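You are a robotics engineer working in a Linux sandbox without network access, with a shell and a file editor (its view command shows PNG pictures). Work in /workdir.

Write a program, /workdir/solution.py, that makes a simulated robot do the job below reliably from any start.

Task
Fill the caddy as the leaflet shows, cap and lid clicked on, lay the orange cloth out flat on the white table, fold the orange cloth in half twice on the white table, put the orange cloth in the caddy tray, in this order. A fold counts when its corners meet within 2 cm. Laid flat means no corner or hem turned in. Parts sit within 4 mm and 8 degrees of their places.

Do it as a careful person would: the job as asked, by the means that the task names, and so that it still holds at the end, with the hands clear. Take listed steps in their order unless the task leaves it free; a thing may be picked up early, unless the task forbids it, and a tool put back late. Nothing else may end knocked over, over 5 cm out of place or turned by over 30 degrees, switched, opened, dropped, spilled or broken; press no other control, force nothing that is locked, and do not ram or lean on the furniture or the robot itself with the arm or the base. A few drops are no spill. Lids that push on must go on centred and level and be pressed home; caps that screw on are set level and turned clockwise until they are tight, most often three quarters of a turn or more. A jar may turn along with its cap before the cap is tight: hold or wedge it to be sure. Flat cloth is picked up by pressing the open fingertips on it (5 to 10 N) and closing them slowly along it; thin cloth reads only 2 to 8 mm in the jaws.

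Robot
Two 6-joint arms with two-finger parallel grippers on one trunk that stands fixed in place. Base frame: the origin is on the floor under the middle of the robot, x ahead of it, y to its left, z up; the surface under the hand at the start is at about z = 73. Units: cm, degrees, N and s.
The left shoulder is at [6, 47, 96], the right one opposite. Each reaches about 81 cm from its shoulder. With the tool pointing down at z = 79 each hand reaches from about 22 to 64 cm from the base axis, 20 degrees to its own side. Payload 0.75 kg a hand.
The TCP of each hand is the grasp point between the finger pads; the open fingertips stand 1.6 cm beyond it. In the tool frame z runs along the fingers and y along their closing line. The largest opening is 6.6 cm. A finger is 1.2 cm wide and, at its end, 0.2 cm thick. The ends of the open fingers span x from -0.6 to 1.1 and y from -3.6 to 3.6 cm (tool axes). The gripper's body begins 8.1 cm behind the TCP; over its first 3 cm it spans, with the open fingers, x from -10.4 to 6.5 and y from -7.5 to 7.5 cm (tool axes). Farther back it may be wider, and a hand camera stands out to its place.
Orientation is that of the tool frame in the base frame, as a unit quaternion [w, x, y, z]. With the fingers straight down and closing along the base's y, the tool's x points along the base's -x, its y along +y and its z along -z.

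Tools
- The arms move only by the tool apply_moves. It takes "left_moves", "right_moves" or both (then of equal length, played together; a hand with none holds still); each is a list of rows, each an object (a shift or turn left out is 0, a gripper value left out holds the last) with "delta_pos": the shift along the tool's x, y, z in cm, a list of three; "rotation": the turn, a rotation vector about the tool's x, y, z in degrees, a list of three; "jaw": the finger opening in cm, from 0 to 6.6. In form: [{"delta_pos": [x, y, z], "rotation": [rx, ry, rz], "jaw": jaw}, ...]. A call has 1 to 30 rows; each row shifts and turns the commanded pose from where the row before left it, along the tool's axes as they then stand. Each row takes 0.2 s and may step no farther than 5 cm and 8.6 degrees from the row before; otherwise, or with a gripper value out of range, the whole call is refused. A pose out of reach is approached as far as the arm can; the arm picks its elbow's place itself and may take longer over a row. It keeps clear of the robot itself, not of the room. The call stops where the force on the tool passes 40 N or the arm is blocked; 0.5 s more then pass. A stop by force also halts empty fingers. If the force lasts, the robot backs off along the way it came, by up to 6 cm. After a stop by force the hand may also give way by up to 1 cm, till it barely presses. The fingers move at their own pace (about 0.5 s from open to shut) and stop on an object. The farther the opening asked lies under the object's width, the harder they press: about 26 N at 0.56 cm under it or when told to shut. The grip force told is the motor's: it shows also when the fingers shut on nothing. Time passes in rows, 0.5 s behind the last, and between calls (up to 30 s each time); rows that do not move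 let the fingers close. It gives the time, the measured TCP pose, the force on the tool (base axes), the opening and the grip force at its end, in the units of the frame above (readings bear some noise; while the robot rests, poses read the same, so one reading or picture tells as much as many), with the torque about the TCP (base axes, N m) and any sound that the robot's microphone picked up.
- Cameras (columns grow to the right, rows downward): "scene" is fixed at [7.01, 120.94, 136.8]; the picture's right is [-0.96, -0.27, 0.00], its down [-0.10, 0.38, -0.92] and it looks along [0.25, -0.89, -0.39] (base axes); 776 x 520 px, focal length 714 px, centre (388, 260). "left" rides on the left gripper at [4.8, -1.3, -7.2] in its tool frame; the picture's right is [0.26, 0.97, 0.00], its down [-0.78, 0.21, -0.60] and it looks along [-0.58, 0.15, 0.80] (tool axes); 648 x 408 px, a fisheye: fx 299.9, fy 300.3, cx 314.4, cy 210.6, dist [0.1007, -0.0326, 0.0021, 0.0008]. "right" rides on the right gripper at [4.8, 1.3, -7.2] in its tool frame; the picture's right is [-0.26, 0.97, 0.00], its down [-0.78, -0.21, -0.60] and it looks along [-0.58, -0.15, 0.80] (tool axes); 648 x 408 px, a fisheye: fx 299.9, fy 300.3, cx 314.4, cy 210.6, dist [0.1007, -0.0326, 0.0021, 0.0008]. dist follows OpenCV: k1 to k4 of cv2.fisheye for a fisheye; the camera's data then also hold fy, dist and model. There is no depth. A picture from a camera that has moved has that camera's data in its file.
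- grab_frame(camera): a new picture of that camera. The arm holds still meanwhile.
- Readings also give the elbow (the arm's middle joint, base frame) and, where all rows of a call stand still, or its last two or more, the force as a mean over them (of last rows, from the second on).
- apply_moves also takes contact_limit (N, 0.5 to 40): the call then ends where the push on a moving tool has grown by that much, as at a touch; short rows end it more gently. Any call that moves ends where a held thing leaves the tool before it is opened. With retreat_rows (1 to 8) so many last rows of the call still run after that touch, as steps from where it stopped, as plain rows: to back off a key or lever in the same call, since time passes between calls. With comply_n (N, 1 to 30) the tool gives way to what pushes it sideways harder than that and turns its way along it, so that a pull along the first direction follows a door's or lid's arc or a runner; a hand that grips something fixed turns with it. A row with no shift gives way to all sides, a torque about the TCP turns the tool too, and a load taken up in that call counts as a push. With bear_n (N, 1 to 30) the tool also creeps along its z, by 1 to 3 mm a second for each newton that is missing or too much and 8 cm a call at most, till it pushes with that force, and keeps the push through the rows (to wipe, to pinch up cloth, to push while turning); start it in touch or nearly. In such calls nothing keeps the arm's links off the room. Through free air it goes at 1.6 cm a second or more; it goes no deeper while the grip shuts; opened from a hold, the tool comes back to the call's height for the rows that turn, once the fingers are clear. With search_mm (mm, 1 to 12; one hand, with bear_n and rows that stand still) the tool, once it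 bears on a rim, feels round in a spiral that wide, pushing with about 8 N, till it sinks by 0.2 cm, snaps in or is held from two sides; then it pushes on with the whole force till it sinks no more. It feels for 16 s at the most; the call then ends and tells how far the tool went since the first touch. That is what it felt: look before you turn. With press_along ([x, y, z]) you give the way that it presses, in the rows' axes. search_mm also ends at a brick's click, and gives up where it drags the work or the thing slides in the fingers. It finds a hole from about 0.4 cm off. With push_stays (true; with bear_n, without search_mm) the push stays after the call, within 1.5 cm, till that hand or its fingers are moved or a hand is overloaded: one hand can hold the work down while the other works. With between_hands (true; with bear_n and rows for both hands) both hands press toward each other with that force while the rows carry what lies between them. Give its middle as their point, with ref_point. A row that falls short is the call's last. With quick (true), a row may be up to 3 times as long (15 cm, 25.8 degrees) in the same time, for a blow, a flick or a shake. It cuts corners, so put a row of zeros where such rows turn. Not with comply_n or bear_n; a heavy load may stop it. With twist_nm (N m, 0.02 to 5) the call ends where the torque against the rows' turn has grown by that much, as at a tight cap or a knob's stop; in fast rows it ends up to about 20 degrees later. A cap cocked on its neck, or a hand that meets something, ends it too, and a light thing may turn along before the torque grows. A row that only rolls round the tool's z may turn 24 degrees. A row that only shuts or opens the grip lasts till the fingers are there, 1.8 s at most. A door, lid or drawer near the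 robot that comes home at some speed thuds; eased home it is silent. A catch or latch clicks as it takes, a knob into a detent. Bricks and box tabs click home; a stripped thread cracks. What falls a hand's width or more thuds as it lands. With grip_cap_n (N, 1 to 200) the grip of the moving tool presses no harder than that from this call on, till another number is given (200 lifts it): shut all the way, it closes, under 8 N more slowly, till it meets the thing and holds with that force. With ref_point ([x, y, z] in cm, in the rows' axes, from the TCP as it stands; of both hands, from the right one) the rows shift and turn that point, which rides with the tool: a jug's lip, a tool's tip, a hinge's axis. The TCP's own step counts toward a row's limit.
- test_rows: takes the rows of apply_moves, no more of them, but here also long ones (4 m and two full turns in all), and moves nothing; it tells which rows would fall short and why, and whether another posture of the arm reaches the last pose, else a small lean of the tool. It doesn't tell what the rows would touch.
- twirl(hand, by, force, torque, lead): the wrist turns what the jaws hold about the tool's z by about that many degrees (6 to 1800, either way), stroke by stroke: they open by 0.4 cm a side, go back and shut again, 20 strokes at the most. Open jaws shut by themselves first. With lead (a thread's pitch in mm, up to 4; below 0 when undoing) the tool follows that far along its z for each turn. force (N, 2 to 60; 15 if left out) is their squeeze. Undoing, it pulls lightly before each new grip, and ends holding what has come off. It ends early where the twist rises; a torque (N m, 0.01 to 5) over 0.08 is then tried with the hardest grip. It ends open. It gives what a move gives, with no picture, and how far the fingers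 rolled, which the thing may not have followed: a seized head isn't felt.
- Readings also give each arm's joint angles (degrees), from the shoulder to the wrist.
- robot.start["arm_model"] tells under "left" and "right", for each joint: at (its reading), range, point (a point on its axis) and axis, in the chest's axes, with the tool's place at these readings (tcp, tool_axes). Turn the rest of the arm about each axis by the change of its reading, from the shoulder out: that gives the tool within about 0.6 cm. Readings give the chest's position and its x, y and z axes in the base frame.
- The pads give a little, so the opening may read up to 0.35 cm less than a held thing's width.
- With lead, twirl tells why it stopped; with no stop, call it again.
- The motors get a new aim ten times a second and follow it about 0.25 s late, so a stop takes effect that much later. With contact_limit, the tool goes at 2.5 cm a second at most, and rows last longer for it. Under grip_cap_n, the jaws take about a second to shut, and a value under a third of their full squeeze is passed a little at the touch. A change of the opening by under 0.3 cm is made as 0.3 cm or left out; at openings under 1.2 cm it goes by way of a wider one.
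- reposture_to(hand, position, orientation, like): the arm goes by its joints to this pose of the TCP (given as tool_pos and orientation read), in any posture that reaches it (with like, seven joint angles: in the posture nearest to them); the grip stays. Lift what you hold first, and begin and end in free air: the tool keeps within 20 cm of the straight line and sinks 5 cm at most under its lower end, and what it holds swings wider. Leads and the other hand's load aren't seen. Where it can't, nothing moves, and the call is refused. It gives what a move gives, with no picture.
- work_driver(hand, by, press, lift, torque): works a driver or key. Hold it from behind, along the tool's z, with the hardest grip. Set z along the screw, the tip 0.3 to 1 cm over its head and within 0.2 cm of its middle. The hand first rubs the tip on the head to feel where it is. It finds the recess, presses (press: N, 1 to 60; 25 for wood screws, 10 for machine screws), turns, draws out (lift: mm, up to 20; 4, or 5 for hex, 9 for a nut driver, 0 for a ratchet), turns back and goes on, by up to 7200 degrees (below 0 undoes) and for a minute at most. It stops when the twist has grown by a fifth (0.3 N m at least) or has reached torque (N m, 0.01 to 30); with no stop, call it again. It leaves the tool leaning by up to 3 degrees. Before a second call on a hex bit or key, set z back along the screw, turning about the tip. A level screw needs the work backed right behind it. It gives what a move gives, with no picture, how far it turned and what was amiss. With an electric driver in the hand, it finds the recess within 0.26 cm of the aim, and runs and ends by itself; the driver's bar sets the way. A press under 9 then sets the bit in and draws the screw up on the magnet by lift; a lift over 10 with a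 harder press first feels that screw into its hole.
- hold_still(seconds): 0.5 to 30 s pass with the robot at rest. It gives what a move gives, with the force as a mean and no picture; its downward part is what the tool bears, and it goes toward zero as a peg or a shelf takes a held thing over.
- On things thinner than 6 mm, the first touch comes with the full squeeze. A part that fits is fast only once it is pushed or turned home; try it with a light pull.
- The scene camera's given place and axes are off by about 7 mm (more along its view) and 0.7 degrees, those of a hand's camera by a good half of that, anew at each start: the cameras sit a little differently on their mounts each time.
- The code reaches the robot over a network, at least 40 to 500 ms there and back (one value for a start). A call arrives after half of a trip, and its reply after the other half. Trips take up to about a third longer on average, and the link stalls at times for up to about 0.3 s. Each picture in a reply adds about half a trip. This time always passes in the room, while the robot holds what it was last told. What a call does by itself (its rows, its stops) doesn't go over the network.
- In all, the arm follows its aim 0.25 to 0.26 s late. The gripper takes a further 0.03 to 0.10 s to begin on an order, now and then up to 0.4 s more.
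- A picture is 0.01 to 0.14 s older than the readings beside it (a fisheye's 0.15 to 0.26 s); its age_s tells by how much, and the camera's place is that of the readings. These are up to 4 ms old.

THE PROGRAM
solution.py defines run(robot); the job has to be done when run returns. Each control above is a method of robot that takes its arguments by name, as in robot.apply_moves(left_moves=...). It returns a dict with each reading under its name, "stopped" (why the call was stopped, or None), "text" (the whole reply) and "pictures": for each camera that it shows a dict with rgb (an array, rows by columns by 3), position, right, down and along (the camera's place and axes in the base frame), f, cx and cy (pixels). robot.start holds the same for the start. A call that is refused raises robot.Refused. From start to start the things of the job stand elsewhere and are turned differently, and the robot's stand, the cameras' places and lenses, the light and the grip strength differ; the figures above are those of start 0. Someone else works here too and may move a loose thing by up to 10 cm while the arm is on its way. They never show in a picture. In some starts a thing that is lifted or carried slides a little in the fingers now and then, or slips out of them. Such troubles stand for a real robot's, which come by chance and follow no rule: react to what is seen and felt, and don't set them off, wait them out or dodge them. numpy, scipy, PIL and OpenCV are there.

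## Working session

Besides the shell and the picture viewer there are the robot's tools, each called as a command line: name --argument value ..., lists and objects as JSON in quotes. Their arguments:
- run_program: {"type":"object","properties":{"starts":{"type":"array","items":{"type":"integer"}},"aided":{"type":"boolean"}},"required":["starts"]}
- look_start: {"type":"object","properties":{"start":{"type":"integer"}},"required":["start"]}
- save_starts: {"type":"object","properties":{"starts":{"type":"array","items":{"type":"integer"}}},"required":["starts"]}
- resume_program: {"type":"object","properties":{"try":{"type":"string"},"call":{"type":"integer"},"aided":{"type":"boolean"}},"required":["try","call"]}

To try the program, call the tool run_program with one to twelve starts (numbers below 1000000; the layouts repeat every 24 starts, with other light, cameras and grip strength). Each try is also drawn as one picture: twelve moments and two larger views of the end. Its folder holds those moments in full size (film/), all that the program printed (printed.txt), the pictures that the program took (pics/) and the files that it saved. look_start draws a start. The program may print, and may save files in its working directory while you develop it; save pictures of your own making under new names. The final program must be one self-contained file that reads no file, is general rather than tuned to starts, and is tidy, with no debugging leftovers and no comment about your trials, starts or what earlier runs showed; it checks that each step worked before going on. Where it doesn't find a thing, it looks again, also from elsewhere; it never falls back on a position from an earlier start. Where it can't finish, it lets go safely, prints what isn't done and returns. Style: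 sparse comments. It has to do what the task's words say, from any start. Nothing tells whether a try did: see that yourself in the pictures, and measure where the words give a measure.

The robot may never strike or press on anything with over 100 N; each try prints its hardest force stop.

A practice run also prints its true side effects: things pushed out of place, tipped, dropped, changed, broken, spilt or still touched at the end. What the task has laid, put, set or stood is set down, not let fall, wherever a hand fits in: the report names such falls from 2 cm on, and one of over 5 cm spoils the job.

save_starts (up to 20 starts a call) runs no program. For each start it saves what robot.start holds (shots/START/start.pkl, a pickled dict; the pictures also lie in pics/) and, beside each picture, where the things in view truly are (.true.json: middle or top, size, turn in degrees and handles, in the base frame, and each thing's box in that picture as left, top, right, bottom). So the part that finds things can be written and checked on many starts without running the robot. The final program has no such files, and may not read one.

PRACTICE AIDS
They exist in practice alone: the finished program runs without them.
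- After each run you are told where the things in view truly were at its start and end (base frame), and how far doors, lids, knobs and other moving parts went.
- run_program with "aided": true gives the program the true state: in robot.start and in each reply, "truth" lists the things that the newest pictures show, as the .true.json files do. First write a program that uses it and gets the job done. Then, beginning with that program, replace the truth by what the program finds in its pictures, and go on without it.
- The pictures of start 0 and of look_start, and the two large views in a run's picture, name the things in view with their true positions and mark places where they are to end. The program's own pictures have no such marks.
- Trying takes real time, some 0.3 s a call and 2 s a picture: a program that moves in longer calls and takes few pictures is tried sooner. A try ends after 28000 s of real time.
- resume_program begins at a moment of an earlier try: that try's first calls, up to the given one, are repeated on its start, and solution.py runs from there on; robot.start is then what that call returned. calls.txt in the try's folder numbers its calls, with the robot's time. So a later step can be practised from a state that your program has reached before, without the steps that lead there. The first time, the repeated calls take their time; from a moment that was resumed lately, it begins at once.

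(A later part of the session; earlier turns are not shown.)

View /workdir/tmp/m.png

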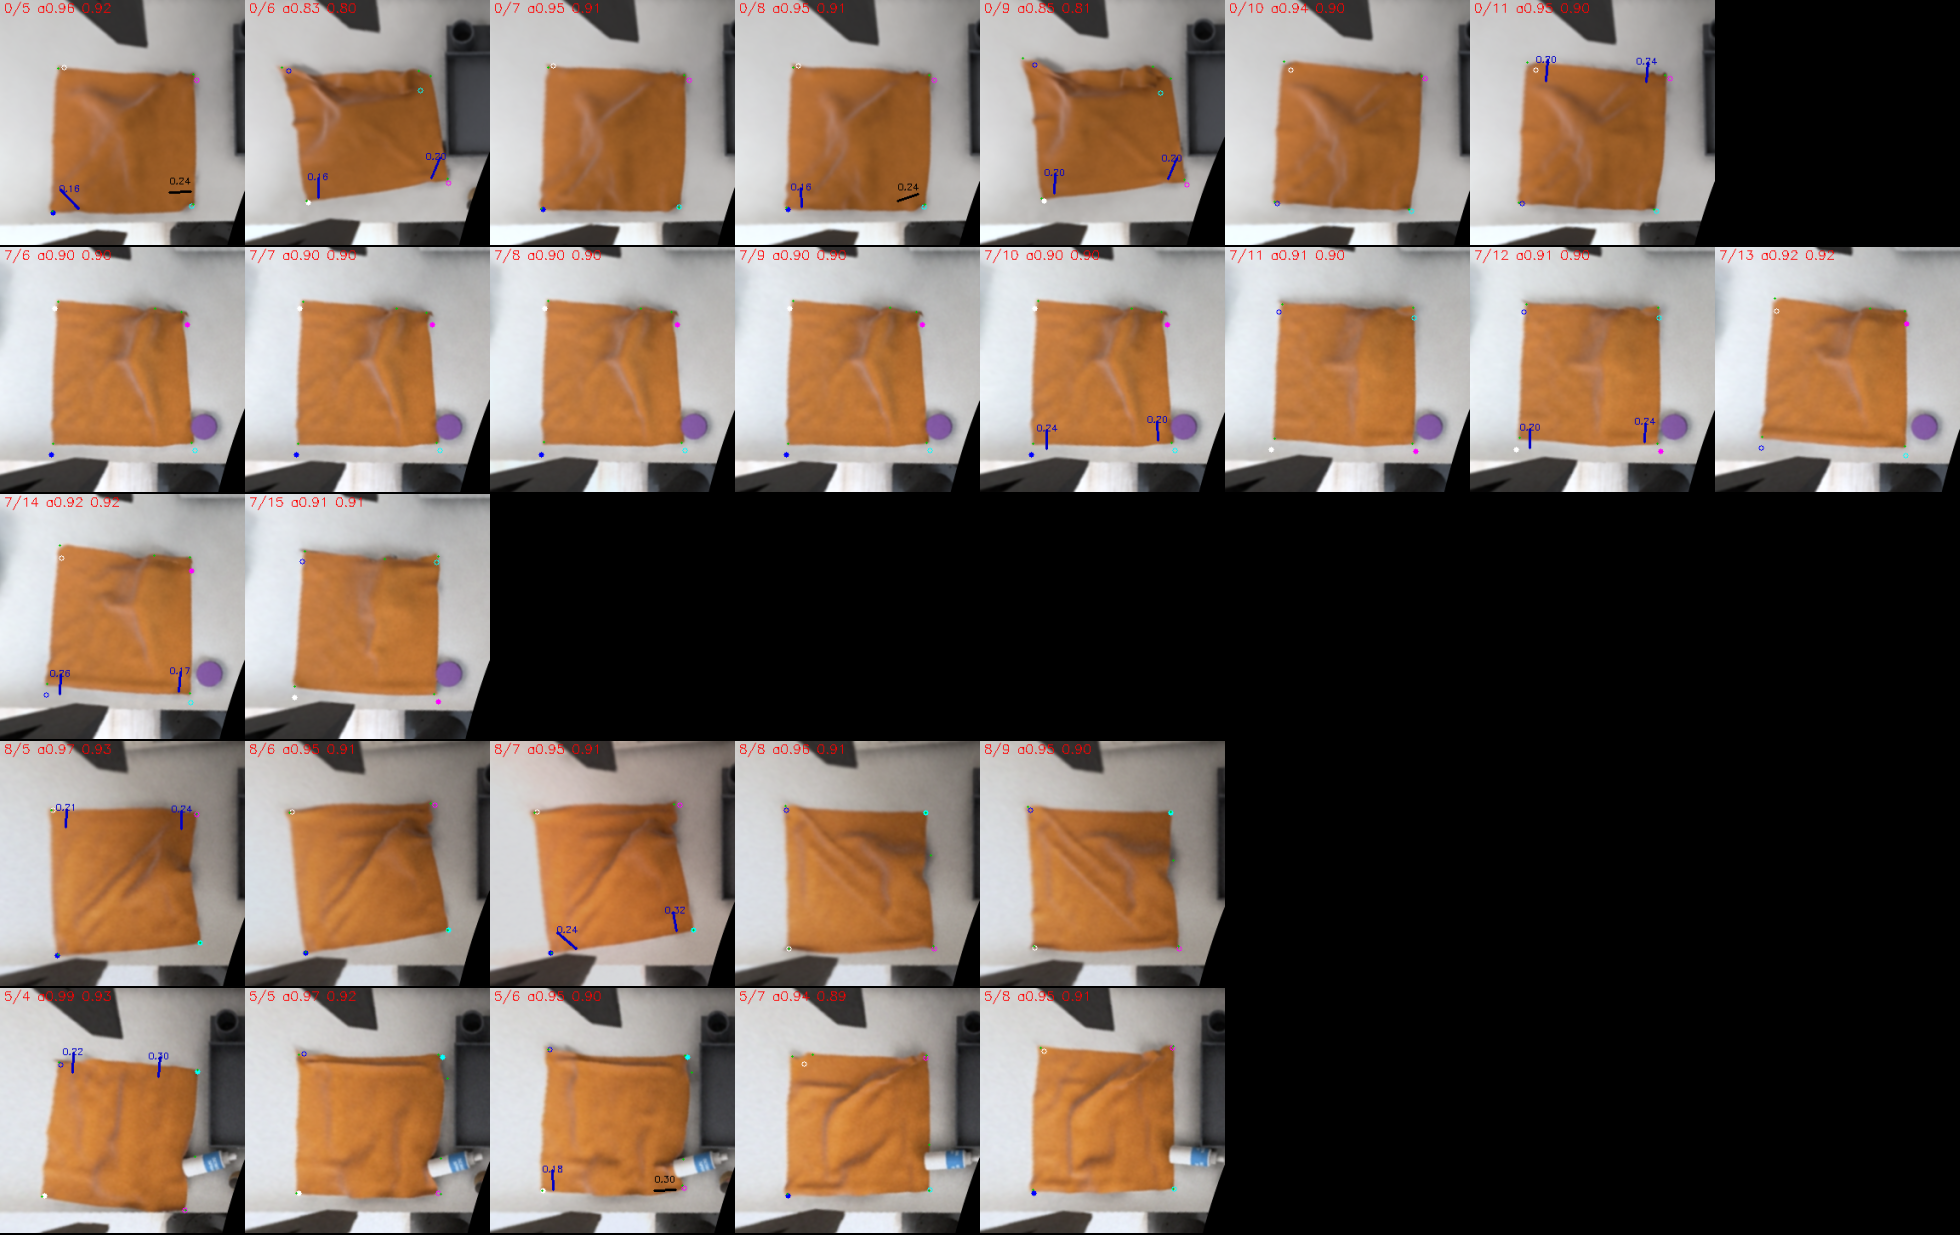

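```bash
cd /workdir && for s in 0 4; do echo == $s; awk '/Hem l/{buf=""} {buf=buf"\n"$0} /FOLD1/{print buf; f=1; next} f' runs/056_start$s/notes.txt | cut -c1-215 | grep -v wipe0; done
```

```text
== 0

219   Hem l 0 corner [53.7 17.8] off [-0.5 -0.5  0. ] yaw -94 skew 0 pitch 0 op 4.0 depth 2.05 inset 2.82 level -0.04 margin 0.9 GAP 0.2
219   Hem r 0 corner [52.3 -8.4] off [0.6 0.6 1. ] yaw 86 skew 0 pitch 28 op 3.6 depth 2.03 inset 3.75 level 0.51 margin 1.35 GAP 0.24
221    land l [30.1 20.8] L [40.5 16.5 81.1] 0.20 R [39.7 -2.9 81.1] 0.16 | [30.7 20.7 73.5] [27.3 -5.3 74.2] [38.9 -6.4 82.8] [40.7 17.7 82.2]
222    land r [27.5 -5.4] L [40.5 16.5 81.1] 0.20 R [39.7 -2.9 81.1] 0.16 | [30.7 20.7 73.5] [27.3 -5.3 74.2] [38.9 -6.4 82.8] [40.7 17.7 82.2]
223    over [array([35.6, 17.8, 80.5]), array([33.4, -2.3, 81.1])] L [35.7 17.5 79.6] 0.20 R [33.5 -1.7 79.6] 0.16 | 
224    land l [29.7 20.8] L [35.7 17.5 79.6] 0.20 R [33.5 -1.7 79.6] 0.16 | [30.1 20.9 73.5] [27.3 -5.3 74.1] [32.  -5.2 81.1] [35.6 18.8 80.7]
225    land r [27.7 -5.4] L [35.7 17.5 79.6] 0.20 R [33.5 -1.7 79.6] 0.16 | [30.1 20.9 73.5] [27.3 -5.3 74.1] [32.  -5.2 81.1] [35.6 18.8 80.7]
226    over [array([33.2, 18. , 78.7]), array([31.5, -2.2, 79.2])] L [33.3 17.8 78.2] 0.20 R [31.4 -2.5 77.8] 0.16 | 
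230    down [array([32.8, 18. , 74.3]), array([31.1, -2.2, 74.8])] L [32.9 17.9 74.3] 0.20 R [31.  -2.8 74.7] 0.16 | [29.4 21.  73.6] [27.9 -5.4 74.4] [27.8 -5.6 75. ] [32.7 19.3 75.4]
232    released | [28.7 21.2 73.4] [26.7 -5.7 73.4] [26.5 -6.1 73.7] [28.3 19.1 74.5]
235    landed l 0 [29.  21.5] True creased 3.24 | [28.7 21.2 73.4] [26.7 -5.7 73.4] [26.5 -6.1 73.8] [28.3 19.1 74.5]
247    landed l 1 [29.  21.5] True creased 0.0 | [28.7 20.8 73.5] [26.6 -5.9 73.5] [26.3 -6.3 73.7] [26.9 19.2 73.3]
250    landed r 0 [27.6 -6.3] True creased 0.0 | [28.7 20.8 73.5] [26.6 -5.9 73.5] [26.3 -6.3 73.7] [26.9 19.2 73.3]
250    FOLD1 True | 
256 SURVEY 12 area 0.5 open 0.49 [28.7 20.8 73.5 26.6 -5.9 73.5 26.3 -6.3 73.7 26.9 19.2 73.3] [ 0.5  2.4 25.1 25.5 26.8 27.2]  t 1779
256    box 28.01 x 13.64 fill 0.950 | 
259    landed l 0 [27.3 -6.4] True creased 0.0 | [28.7 20.8 73.5] [26.6 -5.9 73.5] [26.3 -6.3 73.7] [26.9 19.2 73.3]
266   Hem l 0 corner [26.9 -6.5] off [-0.   1.3  0.3] yaw 0 skew 0 pitch 0 op 4.85 depth 3.49 inset 3.4 level 0.01 margin 1.15 GAP 0.24
268    land low 0.0 0.2 L [30.3  1.1 75.7] 0.24 | [28.9 21.5 73.5] [27.4  0.6 75.9] [27.1  0.3 76.7] [27.  19.9 73.3]
270    land l [27.1 21.8] L [30.4 10.1 80.7] 0.24 | [28.9 21.5 73.5] [27.7  8.8 80.9] [27.4  8.4 81.7] [27.  19.9 73.3]
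271    over [array([30.7, 15.3, 80.2])] L [30.3 15.2 80.1] 0.24 | 
272    land l [27.1 21.7] L [30.3 15.2 80.1] 0.24 | [28.9 21.5 73.5] [27.5 14.6 80.4] [27.1 14.5 81.2] [27.  20.  73.3]
273    over [array([30.7, 17.2, 78.5])] L [30.6 17.2 78. ] 0.24 | 
277    down [array([30.7, 17.5, 74.5])] L [30.9 17.3 74.6] 0.24 | [28.8 21.5 73.5] [28.1 17.3 74.8] [27.6 18.2 74.9] [27.  19.9 73.5]
279    released | [28.2 23.  73.5] [28.1 20.9 73.8] [28.1 22.  74.9] [26.3 21.3 73.1]
279    FOLD2 True | 
281    landed l 0 [27.1 21.7] True creased 4.32 | [28.2 23.  73.5] [28.1 20.9 73.8] [28.1 22.  74.9] [26.3 21.3 73.1]
293    landed l 1 [27.1 21.7] True creased 3.68 | [28.2 22.5 73.4] [28.  20.8 73.9] [28.3 22.2 74.7] [26.2 20.9 73.1]
305    landed l 2 [27.1 21.7] True creased 3.68 | [28.4 22.  73.4] [28.3 20.1 73.8] [28.1 21.3 74.8] [26.6 20.2 73.1]
317    landed l 3 [27.1 21.7] True creased 4.07 | [28.8 21.  73.4] [28.5 19.1 73.8] [28.7 21.  74.8] [26.8 19.4 73.1]
319 SURVEY 13 area 0.26 open 0.26 [28.8 21.  73.4 28.5 19.1 73.8 28.7 21.  74.8 26.8 19.4 73.1] [1.4 1.9 2.  2.2 2.6 3. ]  t 2137
                       ~~~~~~~~~~~~~~~~^^^^^^^
  File "solution.py", line 1659, in lay_flat
    sheet = self.tidied(self.survey())
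                        ~~~~~~~~~~~^^
  File "solution.py", line 2308, in survey
    if (self.k > self.LIMIT or time.time() - robot.t0 > self.CAP) and not getattr(self, 'folding', 0) and not self.is_flat(S) or time.time() - robot.t0 > self.CAP + 900: raise Enough()
                                                                                                                                                                          ^^^^^^^^^^^^^^
<run_path>.Enough

== 4

162   Hem l 0 corner [53.4 22. ] off [-0.5 -0.8  0.5] yaw -84 skew 0 pitch 0 op 3.3 depth 2.93 inset 3.61 level 0.23 margin 0.3 GAP 0.18
162   Hem r 0 corner [55.2 -2.5] off [0.3 1.  1.3] yaw 66 skew -30 pitch 28 op 3.95 depth 2.85 inset 3.02 level 0.7 margin 0.55 GAP 0.16
164    land l [26.6 20.5] L [39.4 17.8 80.8] 0.18 R [41.6 -2.1 80.4] 0.16 | [39.1 20.8 82.7] [26.6 19.9 73.1] [30.4 -7.2 73.7] [42.1 -3.8 81.5]
165    land r [29.4 -6.6] L [39.4 17.8 80.8] 0.18 R [41.6 -2.1 80.4] 0.16 | [39.1 20.8 82.7] [26.6 19.9 73.1] [30.4 -7.2 73.7] [42.1 -3.8 81.5]
166    over [array([33.3, 17.8, 80.2]), array([35.4, -3.2, 80.7])] L [33.  17.1 79.5] 0.18 R [35.5 -2.8 79.3] 0.16 | 
167    land l [26.7 20.5] L [33.  17.1 79.5] 0.18 R [35.5 -2.8 79.3] 0.16 | [32.  19.9 81.3] [26.6 19.9 73.1] [30.4 -7.2 73.7] [35.6 -4.5 80.4]
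168    land r [29.4 -6.6] L [33.  17.1 79.5] 0.18 R [35.5 -2.8 79.3] 0.16 | [32.  19.9 81.3] [26.6 19.9 73.1] [30.4 -7.2 73.7] [35.6 -4.5 80.4]
169    over [array([31.3, 17.6, 78.5]), array([33.4, -3.4, 79. ])] L [31.4 17.  78.6] 0.18 R [33.5 -3.2 78.1] 0.16 | 
173    down [array([31.1, 17.6, 74.5]), array([33.1, -3.5, 74.9])] L [30.7 17.3 74.5] 0.18 R [32.9 -3.2 75. ] 0.16 | [28.4 19.4 75.7] [26.9 20.1 73.1] [29.5 -7.  73.8] [33.2 -4.9 76.1]
175    released | [27.2 20.4 73.2] [26.7 20.4 73.1] [28.1 -7.1 73.7] [27.6 -5.6 73.4]
178    landed l 0 [26.7 21.1] True creased 0.0 | [27.2 20.4 73.2] [26.7 20.4 73.1] [28.1 -7.1 73.7] [27.6 -5.6 73.4]
181    landed r 0 [27.6 -7.2] True creased 1.63 | [27.2 20.4 73.2] [26.7 20.4 73.1] [28.1 -7.1 73.7] [27.6 -5.6 73.4]
188    landed r 1 [27.7 -7.7] True creased 1.51 | [27.2 20.  73.2] [26.6 20.  73.1] [28.1 -7.7 73.6] [27.6 -6.1 73.3]
195    landed r 2 [27.5 -7.4] True creased 1.47 | [27.2 20.1 73.2] [26.6 20.1 73.1] [27.9 -7.4 73.6] [27.4 -5.9 73.3]
195    FOLD1 True | 
197 SURVEY 8 area 0.52 open 0.50 [27.2 20.1 73.2 26.6 20.1 73.1 27.9 -7.4 73.6 27.4 -5.9 73.3] [ 0.6  1.6 26.  26.  27.5 27.5]  t 1688
197    box 28.35 x 13.65 fill 0.984 | 
201    slide0 [34.1  6.7 73.6] [ 0.  11.9 -0.7] | 
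203    slide1 [36.4  8.5 73.7] [-1.  13.1 -2.6] | 
206 SURVEY 9 area 0.52 open 0.50 [30.5 23.3 73.2 30.  23.4 73.1 29.4 -4.2 73.6 29.  -2.6 73.3] [ 0.5  1.7 25.9 26.  27.5 27.6]  t 1736
206    box 28.35 x 13.65 fill 0.979 | 
209    landed l 0 [29.5 -3.8] True creased 1.38 | [30.5 23.3 73.2] [30.  23.4 73.1] [29.4 -4.2 73.6] [29.  -2.6 73.3]
216    landed l 1 [30.1 -3.3] True creased 1.18 | [30.4 23.2 73.2] [29.9 23.2 73.1] [30.  -3.8 73.6] [29.5 -2.4 73.3]
223   Hem l 0 corner [30.3 -3.5] off [0.3 1.4 0.5] yaw -3 skew 0 pitch 0 op 5.1 depth 4.2 inset 4.15 level 0.19 margin 0.85 GAP 0.22
225    land low 0.0 1.08 L [33.7  4.  75.5] 0.20 | [30.4 22.9 73.2] [29.9 22.9 73.1] [31.3  4.4 77.4] [30.3  4.  77.4]
227    land l [30.  23.8] L [33.5 12.2 80.1] 0.20 | [30.5 23.1 73.2] [29.9 23.2 73.1] [31.  11.9 82. ] [30.1 11.6 82. ]
228    over [array([34.1, 16.7, 79.8])] L [33.8 16.9 79.5] 0.20 | 
229    land l [30.  24.1] L [33.8 16.9 79.5] 0.20 | [30.4 23.1 73.2] [29.9 23.2 73.1] [31.4 17.3 81.3] [30.4 17.1 81.3]
230    over [array([34.1, 18.7, 78.3])] L [34.  18.7 77.7] 0.20 | 
234    down [array([34.1, 18.9, 74.6])] L [33.7 19.  74.5] 0.20 | [30.6 23.3 73.1] [29.9 23.2 73.1] [31.7 20.  76.1] [30.7 19.8 76.2]
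236    released | [30.1 25.8 73.1] [29.4 25.7 73.1] [29.9 24.5 74.1] [29.4 24.8 73.7]
236    FOLD2 True | 
238    landed l 0 [29.3 26.5] True creased 6.47 | [30.1 25.8 73.1] [29.4 25.7 73.1] [29.9 24.5 74.1] [29.4 24.8 73.7]
255    landed l 1 [29.6 26.1] True creased 0.0 | [30.4 25.4 73.3] [29.7 25.2 73.1] [29.6 24.1 73.8] [29.5 24.4 73.6]
257    landed l 0 [43.1 25.6] True creased 4.41 | [30.4 25.4 73.3] [29.7 25.2 73.1] [29.6 24.1 73.8] [29.5 24.4 73.6]
269    landed l 1 [41.8 25.5] True creased 3.43 | [29.2 24.3 73.3] [28.5 24.  73.1] [28.3 22.9 73.8] [28.4 23.2 73.6]
281    landed l 2 [41.1 25.3] True creased 3.82 | [28.6 23.5 73.3] [28.  23.2 73.1] [27.8 22.1 73.8] [27.8 22.4 73.6]
293    landed l 3 [40.6 25.2] True creased 3.89 | [28.  23.1 73.2] [27.4 22.9 73.1] [27.2 21.7 73.8] [27.2 22.  73.6]
295 SURVEY 10 area 0.27 open 0.27 [28.  23.1 73.2 27.4 22.9 73.1 27.2 21.7 73.8 27.2 22.  73.6] [0.4 0.6 1.  1.4 1.4 1.7]  t 2268
                       ~~~~~~~~~~~~~~~~^^^^^^^
  File "solution.py", line 1659, in lay_flat
    sheet = self.tidied(self.survey())
                        ~~~~~~~~~~~^^
  File "solution.py", line 2308, in survey
    if (self.k > self.LIMIT or time.time() - robot.t0 > self.CAP) and not getattr(self, 'folding', 0) and not self.is_flat(S) or time.time() - robot.t0 > self.CAP + 900: raise Enough()
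                                                                                                                                                                          ^^^^^^^^^^^^^^
<run_path>.Enough
```

```bash
cd /workdir && for s in 9 16; do echo == $s; awk '/Hem l/{buf=""} {buf=buf"\n"$0} /FOLD1/{print buf; f=1; next} f' runs/056_start$s/notes.txt | cut -c1-215 | grep -v wipe0; done
```

```text
== 9

163   Hem l 0 corner [52.7 14.3] off [-0.2 -0.8 -0. ] yaw -87 skew 0 pitch 0 op 3.45 depth 2.2 inset 2.64 level -0.06 margin 1.25 GAP 0.16
163   Hem r 0 corner [ 51.9 -12.8] off [-0.6  0.6  0.7] yaw 93 skew 0 pitch 24 op 3.6 depth 2.24 inset 3.97 level 0.37 margin 1.15 GAP 0.16
165    land l [26.2 13.8] L [39.1 12.7 81.1] 0.14 R [39.2 -7.5 81.2] 0.16 | [ 27.9 -13.2  73.1] [25.9 13.6 73.3] [39.  15.7 83.7] [ 38.9 -10.9  82.2]
166    land r [ 27.9 -12.5] L [39.1 12.7 81.1] 0.14 R [39.2 -7.5 81.2] 0.16 | [ 27.9 -13.2  73.1] [25.9 13.6 73.3] [39.  15.7 83.7] [ 38.9 -10.9  82.2]
167    over [array([32.1, 11.7, 80.4]), array([33.5, -8.6, 80.8])] L [32.4 11.5 79.6] 0.14 R [33.4 -8.1 79.8] 0.16 | 
168    land l [26.1 14. ] L [32.4 11.5 79.6] 0.14 R [33.4 -8.1 79.8] 0.16 | [ 27.9 -13.2  73.1] [25.9 13.6 73.3] [31.8 14.8 81.9] [ 32.9 -11.7  80.6]
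169    land r [ 27.9 -12.5] L [32.4 11.5 79.6] 0.14 R [33.4 -8.1 79.8] 0.16 | [ 27.9 -13.2  73.1] [25.9 13.6 73.3] [31.8 14.8 81.9] [ 32.9 -11.7  80.6]
170    over [array([30. , 11.8, 78.6]), array([31.5, -8.6, 79. ])] L [30.3 11.3 78.6] 0.14 R [31.4 -8.2 78.6] 0.16 | 
174    down [array([29.6, 11.7, 74.3]), array([31.1, -8.7, 74.7])] L [29.6 11.5 74.3] 0.14 R [31.1 -8.1 74.8] 0.16 | [ 27.  -12.8  73.5] [25.9 13.9 73.3] [29.6 14.7 76.7] [ 30.4 -11.8  75.7]
176    released | [ 23.6 -12.9  73.4] [26.3 13.9 73.3] [32.2 14.2 74.5] [ 29.7 -12.9  74.4]
179    landed l 0 [26.8 14.3] True creased 1.8 | [ 23.6 -12.9  73.4] [26.3 13.9 73.3] [32.2 14.2 74.5] [ 29.7 -12.9  74.4]
186    landed l 1 [27.8 13.8] True creased 0.0 | [ 23.3 -13.   73.4] [27.3 13.5 73.3] [33.1 13.5 74.5] [ 29.5 -13.4  74.4]
189    landed r 0 [ 27.9 -12.5] False creased 4.25 | [ 23.3 -13.   73.4] [27.3 13.5 73.3] [33.1 13.5 74.5] [ 29.5 -13.4  74.4]
201    landed r 1 [ 27.9 -12.5] False creased 3.66 | [ 24.3 -13.   73.4] [27.7 13.8 73.3] [34.  13.7 74.3] [ 30.2 -13.3  74.3]
213    landed r 2 [ 24.8 -11.6] True creased 3.15 | [ 24.4 -12.8  73.4] [27.8 14.1 73.3] [33.8 14.  74.4] [ 30.4 -13.   74.3]
225    landed r 3 [ 26.4 -11.5] True creased 3.23 | [ 25.9 -12.8  73.4] [27.7 14.1 73.3] [33.6 14.5 74.5] [ 31.9 -12.7  74.3]
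225    FOLD1 False | 
227 SURVEY 9 area 0.49 open 0.46 [ 25.9 -12.8  73.4  27.7  14.1  73.3  33.6  14.5  74.5  31.9 -12.7  74.3] [ 6.   6.1 27.  27.1 27.3 28.4]  t 2329
                       ~~~~~~~~~~~~~~~~^^^^^^^
  File "solution.py", line 1659, in lay_flat
    sheet = self.tidied(self.survey())
                        ~~~~~~~~~~~^^
  File "solution.py", line 2308, in survey
    if (self.k > self.LIMIT or time.time() - robot.t0 > self.CAP) and not getattr(self, 'folding', 0) and not self.is_flat(S) or time.time() - robot.t0 > self.CAP + 900: raise Enough()
                                                                                                                                                                          ^^^^^^^^^^^^^^
<run_path>.Enough

== 16

140   Hem l 0 corner [54.1 13. ] off [ 0.3 -1.2  0.3] yaw -90 skew 0 pitch 12 op 3.65 depth 3.13 inset 2.42 level 0.1 margin 0.35 GAP 0.22
140   Hem r 0 corner [ 52.5 -12.5] off [0.1 1.2 0.7] yaw 90 skew 0 pitch 16 op 2.85 depth 2.23 inset 3.89 level 0.29 margin 0.7 GAP 0.18
142    land l [28.4 15.1] L [38.9 12.2 80.6] 0.22 R [38.8 -8.  81.4] 0.15 | [ 39.5 -11.2  84. ] [ 27.4 -10.9  73.1] [28.3 15.4 73.4] [38.8 12.9 82.2]
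143    land r [ 27.4 -12. ] L [38.9 12.2 80.6] 0.22 R [38.8 -8.  81.4] 0.15 | [ 39.5 -11.2  84. ] [ 27.4 -10.9  73.1] [28.3 15.4 73.4] [38.8 12.9 82.2]
144    over [array([34.9, 13. , 79.9]), array([33.2, -8.4, 80.7])] L [34.7 12.5 79.5] 0.22 R [33.1 -7.6 80.1] 0.15 | 
145    land l [28.  15.1] L [34.7 12.5 79.5] 0.22 R [33.1 -7.6 80.1] 0.15 | [ 33.1 -11.   82.6] [ 27.5 -10.8  73.1] [28.1 15.5 73.5] [34.5 13.1 81.1]
146    land r [ 27.7 -12. ] L [34.7 12.5 79.5] 0.22 R [33.1 -7.6 80.1] 0.15 | [ 33.1 -11.   82.6] [ 27.5 -10.8  73.1] [28.1 15.5 73.5] [34.5 13.1 81.1]
147    over [array([32.6, 13. , 78.3]), array([31.4, -8.4, 78.9])] L [32.4 12.6 78.5] 0.22 R [31.4 -7.6 78.9] 0.15 | 
151    down [array([32.3, 13. , 74.3]), array([31.1, -8.4, 74.6])] L [32.2 13.1 74.3] 0.22 R [31.1 -7.4 74.6] 0.15 | [ 30.  -11.4  76.8] [ 27.5 -10.6  73.1] [27.5 15.2 73.5] [32.  13.4 75.8]
153    released | [ 26.  -10.5  74. ] [ 25.6 -11.6  73.1] [21.7 14.6 72.1] [27.8 13.2 75.3]
156    landed l 0 [28.  15.1] False creased 1.56 | [ 26.  -10.5  74. ] [ 25.6 -11.6  73.1] [21.7 14.6 72.1] [27.8 13.2 75.3]
163    landed l 1 [28.  15.1] False creased 1.63 | [ 26.  -10.5  73.9] [ 25.6 -11.6  73.1] [22.  14.6 72.7] [27.8 12.9 75.4]
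170    landed l 2 [28.  15.1] False creased 2.06 | [ 25.9 -10.5  74. ] [ 25.4 -11.6  73.1] [22.8 14.7 73.3] [28.2 12.8 75.4]
177    landed l 3 [28.  15.1] False creased 2.41 | [ 25.9 -11.   74. ] [ 25.4 -12.2  73.1] [23.1 14.4 73.3] [28.7 12.5 75.4]
180    landed r 0 [ 25.7 -12.6] True creased 4.3 | [ 25.9 -11.   74. ] [ 25.4 -12.2  73.1] [23.1 14.4 73.3] [28.7 12.5 75.4]
192    landed r 1 [ 26.7 -12.7] True creased 4.25 | [ 27.3 -12.3  73.9] [ 26.3 -12.5  73.2] [23.3 13.9 73.4] [29.4 12.  75.4]
204    landed r 2 [ 27.3 -12. ] True creased 0.0 | [ 28.2 -11.8  73.8] [ 26.8 -11.7  73.2] [23.3 14.6 73.4] [29.7 12.9 75.2]
204    FOLD1 True | 
206 SURVEY 8 area 0.47 open 0.46 [ 28.2 -11.8  73.8  26.8 -11.7  73.2  23.3  14.6  73.4  29.7  12.9  75.2] [ 1.5  6.9 24.8 24.9 26.5 26.9]  t 1598
206    box 28.09 x 12.69 fill 0.957 | 
210    slide0 [31.6  3.  73.2] [14.8 11.3  3.9] | 
212    slide1 [36.1  8.3 73.3] [-15.8  12.6  -5.1] | 
215 SURVEY 9 area 0.47 open 0.46 [28.3 -3.1 73.9 27.  -2.6 73.2 32.9 23.6 73.4 38.1 19.6 75.2] [ 1.6  6.8 24.8 24.9 26.9 27.1]  t 1650
215    box 28.28 x 12.50 fill 0.966 | 
218    landed l 0 [27.1 -3.2] True creased 2.51 | [28.3 -3.1 73.9] [27.  -2.6 73.2] [32.9 23.6 73.4] [38.1 19.6 75.2]
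230    landed l 1 [27.5 -2.7] True creased 2.76 | [27.  -1.7 74.5] [27.7 -2.6 73.3] [32.6 23.1 73.4] [38.1 19.7 75.2]
237    chew L [32.6 -1.4 73. ] 0.59 | 
238   Hem l 0 corner [27.1 -2.6] off [0.9 2.2 0. ] yaw -13 skew 0 pitch 0 op 5.45 depth 4.08 inset 4.49 level -0.12 margin 1.05 GAP 0.22
240    land low 0.0 0.0 L [32.7  4.3 76. ] 0.22 | [29.1  7.3 77.9] [30.5  3.5 76.4] [32.9 23.6 73.4] [38.1 20.2 75.2]
242    land l [33.3 24.3] L [34.9 12.8 80.6] 0.22 | [31.8 16.  82.3] [32.9 11.6 81. ] [33.1 23.9 73.4] [38.  20.3 75.3]
243    over [array([36.3, 16.5, 79.6])] L [36.4 16.3 79.8] 0.22 | 
244    land l [33.3 23.9] L [36.4 16.3 79.8] 0.22 | [33.6 20.1 80.5] [34.1 15.6 80.3] [33.1 23.9 73.4] [38.  20.3 75.3]
245    over [array([36.7, 18. , 78.1])] L [36.7 18.  77.9] 0.22 | 
249    down [array([36.8, 18.1, 74.3])] L [36.7 18.3 74.4] 0.22 | [33.9 22.5 75. ] [34.3 17.9 75.2] [33.1 23.9 73.4] [37.  19.9 75.1]
251    released | [33.6 28.5 73.6] [35.3 24.1 76.1] [33.9 29.8 73.3] [38.  27.1 74.5]
251    FOLD2 True | 
253    landed l 0 [33.3 23.9] False creased 0.0 | [33.6 28.5 73.6] [35.3 24.1 76.1] [33.9 29.8 73.3] [38.  27.1 74.5]
255    landed l 0 [46.5 20.8] False creased 2.58 | [33.6 28.5 73.6] [35.3 24.1 76.1] [33.9 29.8 73.3] [38.  27.1 74.5]
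267    landed l 1 [46.5 20.8] True creased 0.0 | [33.5 27.9 73.6] [35.2 23.3 76.2] [33.8 29.  73.3] [38.5 26.6 74.5]
269 SURVEY 10 area 0.24 open 0.25 [33.5 27.9 73.6 35.2 23.3 76.2 33.8 29.  73.3 38.5 26.6 74.5] [1.2 5.  5.2 5.4 5.6 6.5]  t 1957
269    box 13.94 x 13.16 fill 0.962 | 
273    slide0 [38.  21.1 73.4] [-0.4 11.9 -0.4] | 
275    slide1 [35.2  2.  73.3] [ 0.3 12.5 -0.2] | 
278 SURVEY 11 area 0.24 open 0.25 [29.6  8.6 73.9 31.5  5.3 76.  30.   9.9 73.3 34.8  7.4 74.4] [1.5 4.2 4.3 5.4 5.5 5.5]  t 2064
278    box 13.89 x 13.07 fill 0.967 | 
288   Hem r 0 corner [26.  -2.6] off [2.1 3.9 0.6] yaw -20 skew 0 pitch 0 op 4.25 depth 3.07 inset 6.48 level 0.14 margin 0.6 GAP 0.84
290    stow up R [44.9 -4.9 82.6] 0.29 | [36.7 -1.7 73.9] [39.6 -0.5 76.1] [36.2 -1.6 73.2] [41.8  0.  73.8]
291    trail R [ 45.8 -19.7  78.9] 0.29 | [ 39.4 -10.4  74.7] [ 43.  -11.8  77. ] [38.7 -9.5 73.2] [ 44.6 -10.7  73.6]
292    trail R [ 46.  -30.6  78.6] 0.29 | [ 40.1 -20.6  75.9] [ 44.  -22.3  77.5] [ 38.9 -19.8  74.1] [ 44.8 -21.3  73.6]
293    trail R [ 46.4 -38.4  78.3] 0.29 | [ 40.6 -28.4  76.8] [ 43.8 -31.   78.4] [ 40.2 -26.9  75.9] [ 45.7 -28.2  75.9]
294    trail R [ 46.1 -44.8  76.4] 0.29 | [ 39.9 -34.8  75. ] [ 43.  -37.3  76.7] [ 39.3 -33.   73.9] [ 45.  -34.4  74.7]
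296    stow down [ 0.74 -3.68  2.15] R [ 46.7 -43.9  75.1] 0.29 | [ 39.9 -34.4  75. ] [ 42.9 -36.5  76.7] [ 39.3 -33.   73.8] [ 45.  -34.1  74.5]
300    landed in tray [-6.53 -6.62] [7.3  7.59] 0.81 | [ 39.9 -34.1  74.9] [ 42.9 -36.2  76.6] [ 39.3 -33.   73.9] [ 45.  -33.9  74.5]
300    box 14.23 x 13.75 fill 0.904 | 
END [-5.97  6.19  1.9  -2.98  4.07  3.6  -6.56  7.29  0.9  -0.87  6.36  1.5 ] [1.6 3.8 4.  5.1 5.5 5.8] 2223
```

```bash
cd /workdir && python tmp/mr.py 4 0.72 - 056_start4:234,238,255,257,269,293 056_start0:277,281,293,317 056_start9:174,179,189 056_start16:151,156,300
```

```text
(no output)
```

View /workdir/tmp/m.png

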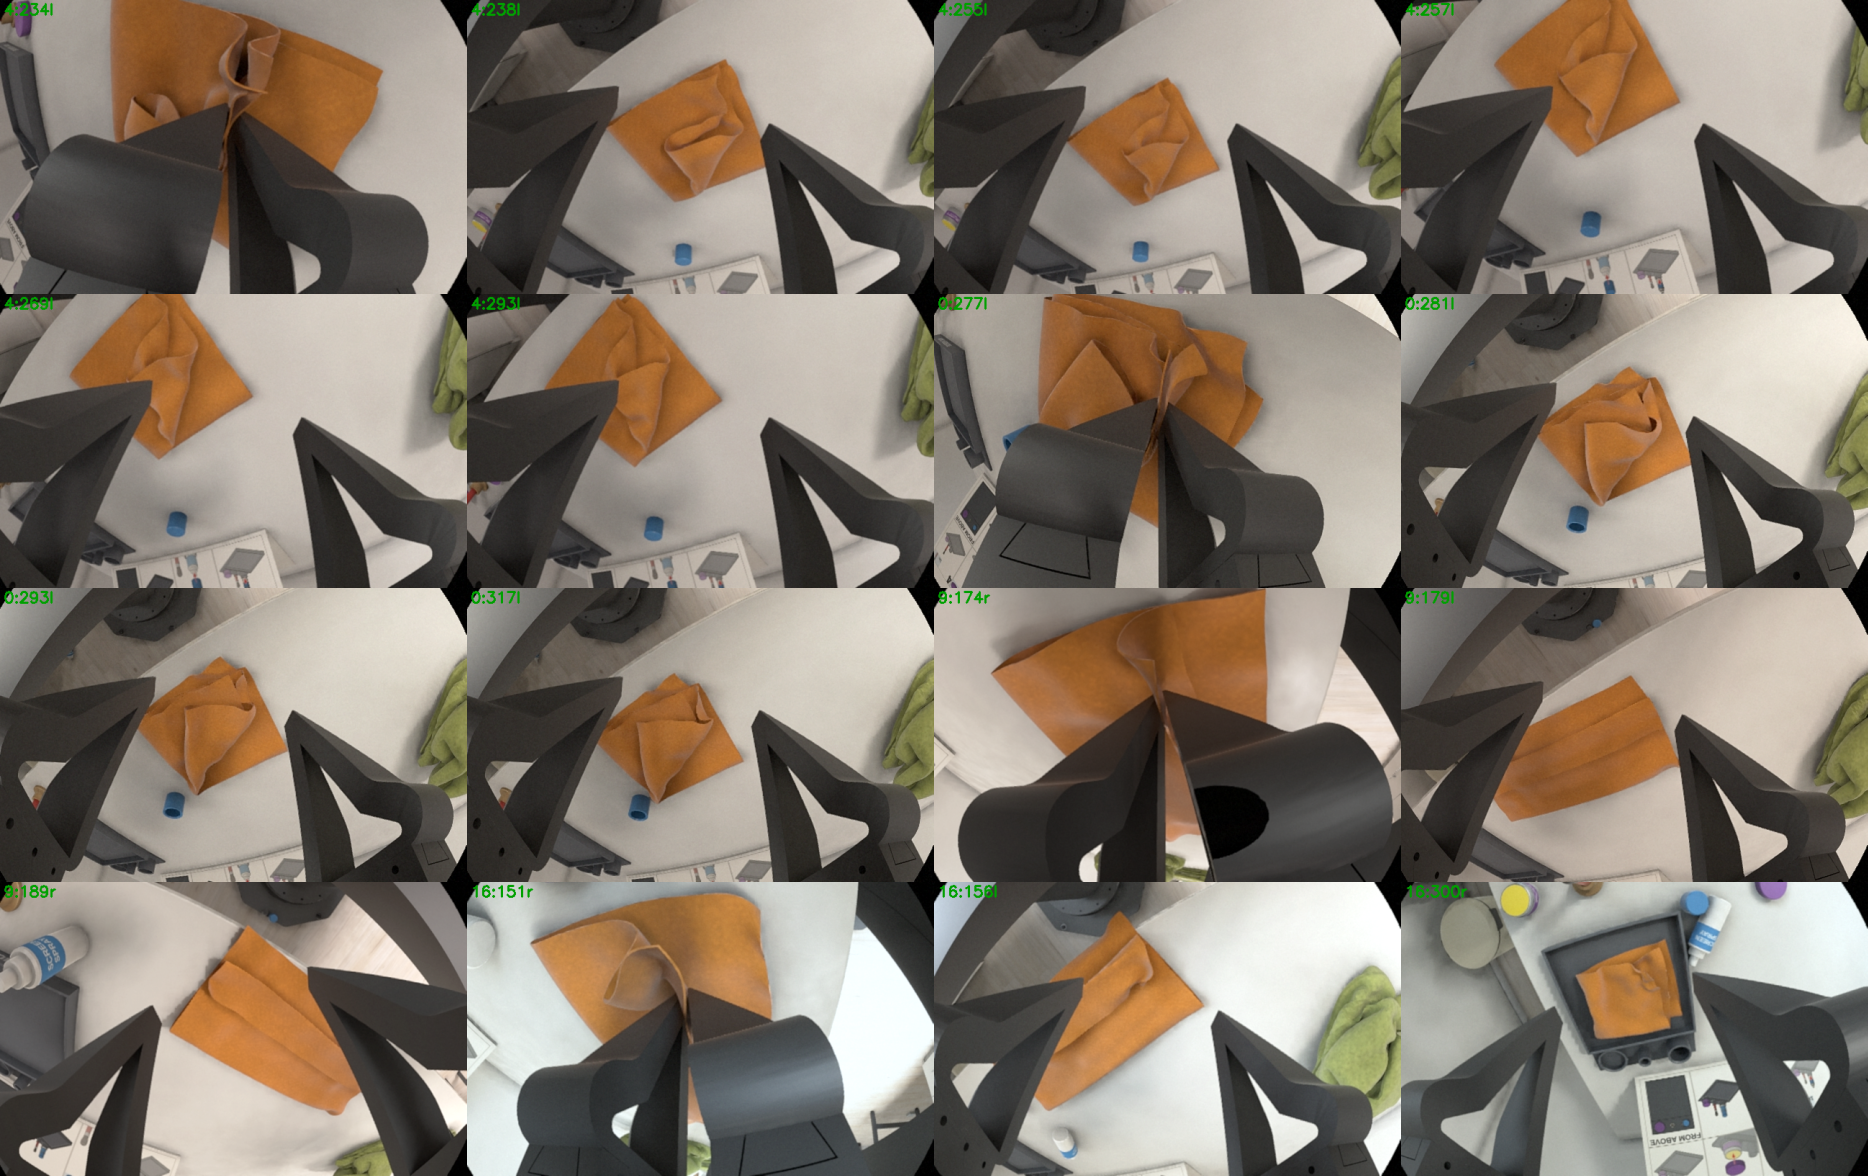

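```bash
cd /workdir && python tmp/sm.py 054 | sed -e 's/.*\(|#[0-9]*\[[0-9]*\] 0.9[0-9] s[0-9.]* \(rp \)*\(!reach \)*Hl:[0-9.]* Hr:[0-9.]*  |#[0-9]*\[[0-9]*\] 0.[45]\)/\1/' | cut -c1-420; grep -h "SURVEY" runs/054_start*/notes.txt | awk '$7<0.3 && $3>5' | sed -e 's/.*open/open/' | awk -F'[][]' '$4!="" {print $1,$4}' | head -30; sed -n '/def second_fold/,/def stow/p' src_bak16/h_fold.py
```

```text
054_start113 !opped in row 4 (right hand): i !force !force !topped in row 4 (right hand):  !force !force  |#1[161] 0.33 Pl:0.2 Pr:0.4 T19  |#2[181] 0.79 s1.3 Hl:0.16 Hr:0.2 T23  |#3[202] 0.98 s0.8  |#4[215] 0.98 s0.7 rp Hl:0.2 Hr:0.18 T22  |#5[240] 0.95 s1.1  |#6[253] 0.95 s0.7 Hl:0.18 Hr:0.2 !reach  |#7[303] 0.48  |#8[312] 0.48  |#9[324] 0.48 rp rp Hl:0.32 Hr:0.0 NOPLAN !reach  |#10[364] 0.46 rp rp rp rp Hl:0.0 Hr:0
|#11[352] 0.93 s0.6 Hl:0.25 Hr:0.15  |#12[395] 0.50  |#13[404] 0.49  |#14[413] 0.50 Hl:0.31 Hr:0.37 !reach  |#15[473] 0.26 Hr:0.19 END [4.38 8.52 1.7  7.54 0.74 1.1  4.97 9.22 1.1  4.78 8.82 2.  ] [0.6 1.  1.1 8.4 8.6 8.9] 2906
|#5[202] 0.97 s0.6 Hl:0.16 Hr:0.23  |#6[256] 0.51  |#7[269] 0.51 Hl:0.27 Hr:0.16  |#8[339] 0.29 rp Hr:0.66 END [3.46 8.33 1.6  3.87 4.73 1.9  2.66 7.83 0.7  5.46 7.34 0.7 ] [1.3 2.4 2.8 3.3 3.5 3.6] 1836
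|#5[191] 0.96 s0.6 Hl:0.17 Hr:0.2  |#6[236] 0.50  |#7[246] 0.50  |#8[256] 0.50 Hl:0.25 Hr:0.2  |#9[305] 0.25 rp rp Hr:0.56 END [6.88 4.65 1.7  3.89 8.06 1.   5.19 7.66 1.2  3.99 7.06 1.2 ] [1.  1.3 1.4 3.5 3.8 4.6] 1773
054_start117 !opped in row 4 (right hand): i !force !force !force  |#1[137] 0.22 SHAKE Pr:0.36  |#2[150] 0.33 Pl:0.4 Pr:0.31 T29  |#3[169] 0.47 Pl:0.16 Pr:0.06 Pr1:0.28 T18  |#4[194] 0.40 Pl:0.19 Pr:0.19 T35  |#5[215] 0.37 Pl:0.23 Pr:0.2 T19  |#6[233] 0.58 Pl:0.39 Pr:0.23 T17  |#7[250] 0.71 Hl:0.16 Hr:0.2 T23  |#8[269] 0.95 s0.5  |#9[281] 0.95 s0.6 rp Hl:0.16 Hr:0.31 T24  |#10[305] 0.97 s2.4  |#11[317] 0.97 s2.3 Pl:0
054_start118 !left raise Trouble('the caddy could not be made out') <run_path>.Trouble: the caddy could not be made out  |#1[50] 0.29 Pl:0.22 Pr:0.28 T26  |#2[72] 0.41 !left Pl:0.0 Pr:0.22 Pl1:0.0 Pl2:0.22 T16  |#3[106] 0.63 Hl:0.14 Hr:0.25 T19  |#4[130] 0.77 Pl:0.17 Pr:0.14 T18  |#5[147] 0.76 rp Hl:0.0 Hr:0.14 Hl1:0.17 T22  |#6[180] 0.94 s1.6  |#7[205] 0.94 s1.6 Hl:0.14 Hr:0.17 T23 !left  |#8[228] 0.26 Pl:0.17 Pr:0.
|#8[255] 0.93 s1.0 Hl:0.15 Hr:0.33  |#9[293] 0.50  |#10[302] 0.49  |#11[311] 0.50  |#12[320] 0.50  |#13[329] 0.50 Hl:0.26 Hr:0.33  |#14[389] 0.26 Hr:0.89 END [4.12 6.76 1.5  3.53 6.99 1.4  5.52 6.69 1.9  3.63 6.88 1.  ] [0.4 0.6 0.7 1.5 2.1 2.1] 2580
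|#7[245] 0.96 s1.4 rp Hl:0.16 Hr:0.16  |#8[281] 0.51  |#9[290] 0.51  |#10[299] 0.51 Hl:0.8 Hr:0.22  |#11[369] 0.29 rp rp Hr:0.36 END [4.01 7.05 1.9  4.62 7.24 0.7  5.59 5.43 0.7  2.5  5.98 0.6 ] [1.4 2.1 2.3 2.5 2.6 3.1] 2132
|#8[267] 0.96 s0.4 Hl:0.2 Hr:0.18  |#9[312] 0.50  |#10[321] 0.50  |#11[330] 0.50  |#12[339] 0.50 Hl:0.4 Hr:0.24 !reach  |#13[428] 0.28 Hr:0.42 END [5.45 7.34 1.   5.55 7.34 1.1  4.81 8.82 1.8  6.53 4.16 2.4 ] [0.1 1.8 1.8 3.6 3.6 5. ] 2362
|#17[493] 0.95 s0.6 Hl:0.18 Hr:0.18  |#18[536] 0.51  |#19[545] 0.50  |#20[554] 0.47 rp !reach Hl:0.23 Hr:0.18 !reach raise Trouble('the cloth was not found') <run_path>.Trouble: the cloth was not found
|#4[179] 0.94 s0.7 !reach Hl:0.15 Hr:0.17  |#5[212] 0.51  |#6[221] 0.48 Hl:0.22 Hr:0.29 !reach  |#7[268] 0.26  |#8[270] 0.26 Pl:0.18 Pr:0.0 Pr1:0.0 Pr2:0.0  |#9[297] 0.26 rp rp rp rp Hl:0.0 Hr:0.0 NOPLAN !reach raise Trouble('the cloth was not found') <run_path>.Trouble: the cloth was not found
054_start124 !force !force !force  |#1[135] 0.26 Pl:0.17 Pr:0.17 T30  |#2[160] 0.54 !left Pl:0.17 Pr:0.17 T22  |#3[179] 0.74 Hl:0.17 Hr:0.23 !left T30  |#4[203] 0.28 SHAKE Pl:0.2  |#5[216] 0.22 SHAKE Pl:0.32  |#6[229] 0.25 SHAKE Pl:0.0 Pl1:0.81  |#7[250] 0.25 SHAKE Pl:0.2  |#8[263] 0.23 SHAKE Pl:0.29  |#9[276] 0.24 SHAKE Pl:0.29  |#10[289] 0.22 SHAKE Pl:0.26  |#11[302] 0.23 SHAKE Pl:0.2  |#12[317] 0.27 SHAKE Pl:0.32 
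open 0.26  1.9 2.3 2.4 3.7 5.2 6. 
open 0.29  1.9 2.  3.2 3.4 4.  4.7
open 0.25  0.6 1.1 1.4 1.6 1.9 2.3
open 0.28   6.5  7.8 10.4 17.4 17.5 25.1
open 0.26   3.5  9.2 10.6 14.8 17.2 19. 
open 0.21   5.7  6.2 11.4 15.9 16.9 19.4
open 0.22   4.9  6.   7.8 16.4 17.4 22.3
open 0.26   8.   8.4 15.5 16.2 17.4 23. 
open 0.26  0.8 1.2 1.6 1.9 1.9 2.7
open 0.29  1.9 2.1 2.4 2.6 2.7 4. 
open 0.28  0.1 1.6 2.9 3.  3.  3. 
open 0.26  1.8 2.  3.5 4.3 4.7 4.7
open 0.26  1.8 2.  3.5 4.3 4.7 4.7
open 0.26  2.1 2.6 3.1 3.8 4.2 4.3
open 0.25   2.6  8.4 10.3 16.7 20.2 20.6
open 0.25   2.8  7.7  9.5 16.9 19.8 20.4
open 0.23   4.   5.2  7.8 12.3 15.6 19.2
open 0.24   6.3  8.4  9.6  9.8 11.1 18.4
open 0.22   5.8  8.1 12.6 14.7 16.4 18.3
open 0.23   6.   6.7 11.5 17.7 17.7 19. 
open 0.27   3.1  5.5  7.4  8.  12.4 12.8
open 0.26   7.4  9.2 10.1 11.4 19.2 19.3
    def second_fold(self):
        """Slides the folded cloth round till it points away from the robot, and folds it again."""
        goal, depths, wanted, play = self.strip_place(), [3.5, 4.2, 3.2, 3.8], [], 10.0
        while depths and len(wanted) < 8:
            sheet = self.survey()
            if not self.folded(sheet, SIDE, 0.6 * bool(wanted)):
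                return False
            near_right, near_left, far_right, far_left = corners = box_of(sheet)
            by = -((heading(max(near_left - near_right, far_right - near_right, key=norm)) + 45) % 180 - 45)
            fold = abs(by) < 8 + 3 * len(wanted) and norm(sheet.middle - goal) < 3.5 and self.far_hems(sheet, corners, 2)
            if fold and fold[0][0].stance.pitch >= -4 - 4 * len(wanted):
                loose = fold[0][0]
                short = self.groom(self.left, far_left, unit(loose.inward + loose.along), 2, 1, 1.0)
                loose.wanted = self.INSET + 0.4 * min(short, 1.5), depths.pop(0) + 0.4 * min(short, 1.5)
                smooth = self.turn_over(*fold)
                self.note_step('FOLD2', smooth)
                if smooth is not None:
                    return smooth
            else:
                if wanted and 4 < abs(wanted[-1]) < 45:  # the cloth gives before it turns; by how much is learnt
                    play = np.clip(play + 0.8 * by * np.sign(wanted[-1]), 0, 35)
                twist = by / 0.8 + play * np.clip(by / 6, -1, 1)
                self.slide(self.left, sheet.middle, goal + capped(goal - sheet.middle, 1.0) * bool(wanted), -80 - by, twist)
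                wanted.append(by)
                self.doubtful = None
        return False

    def stow(self, sheet):
```

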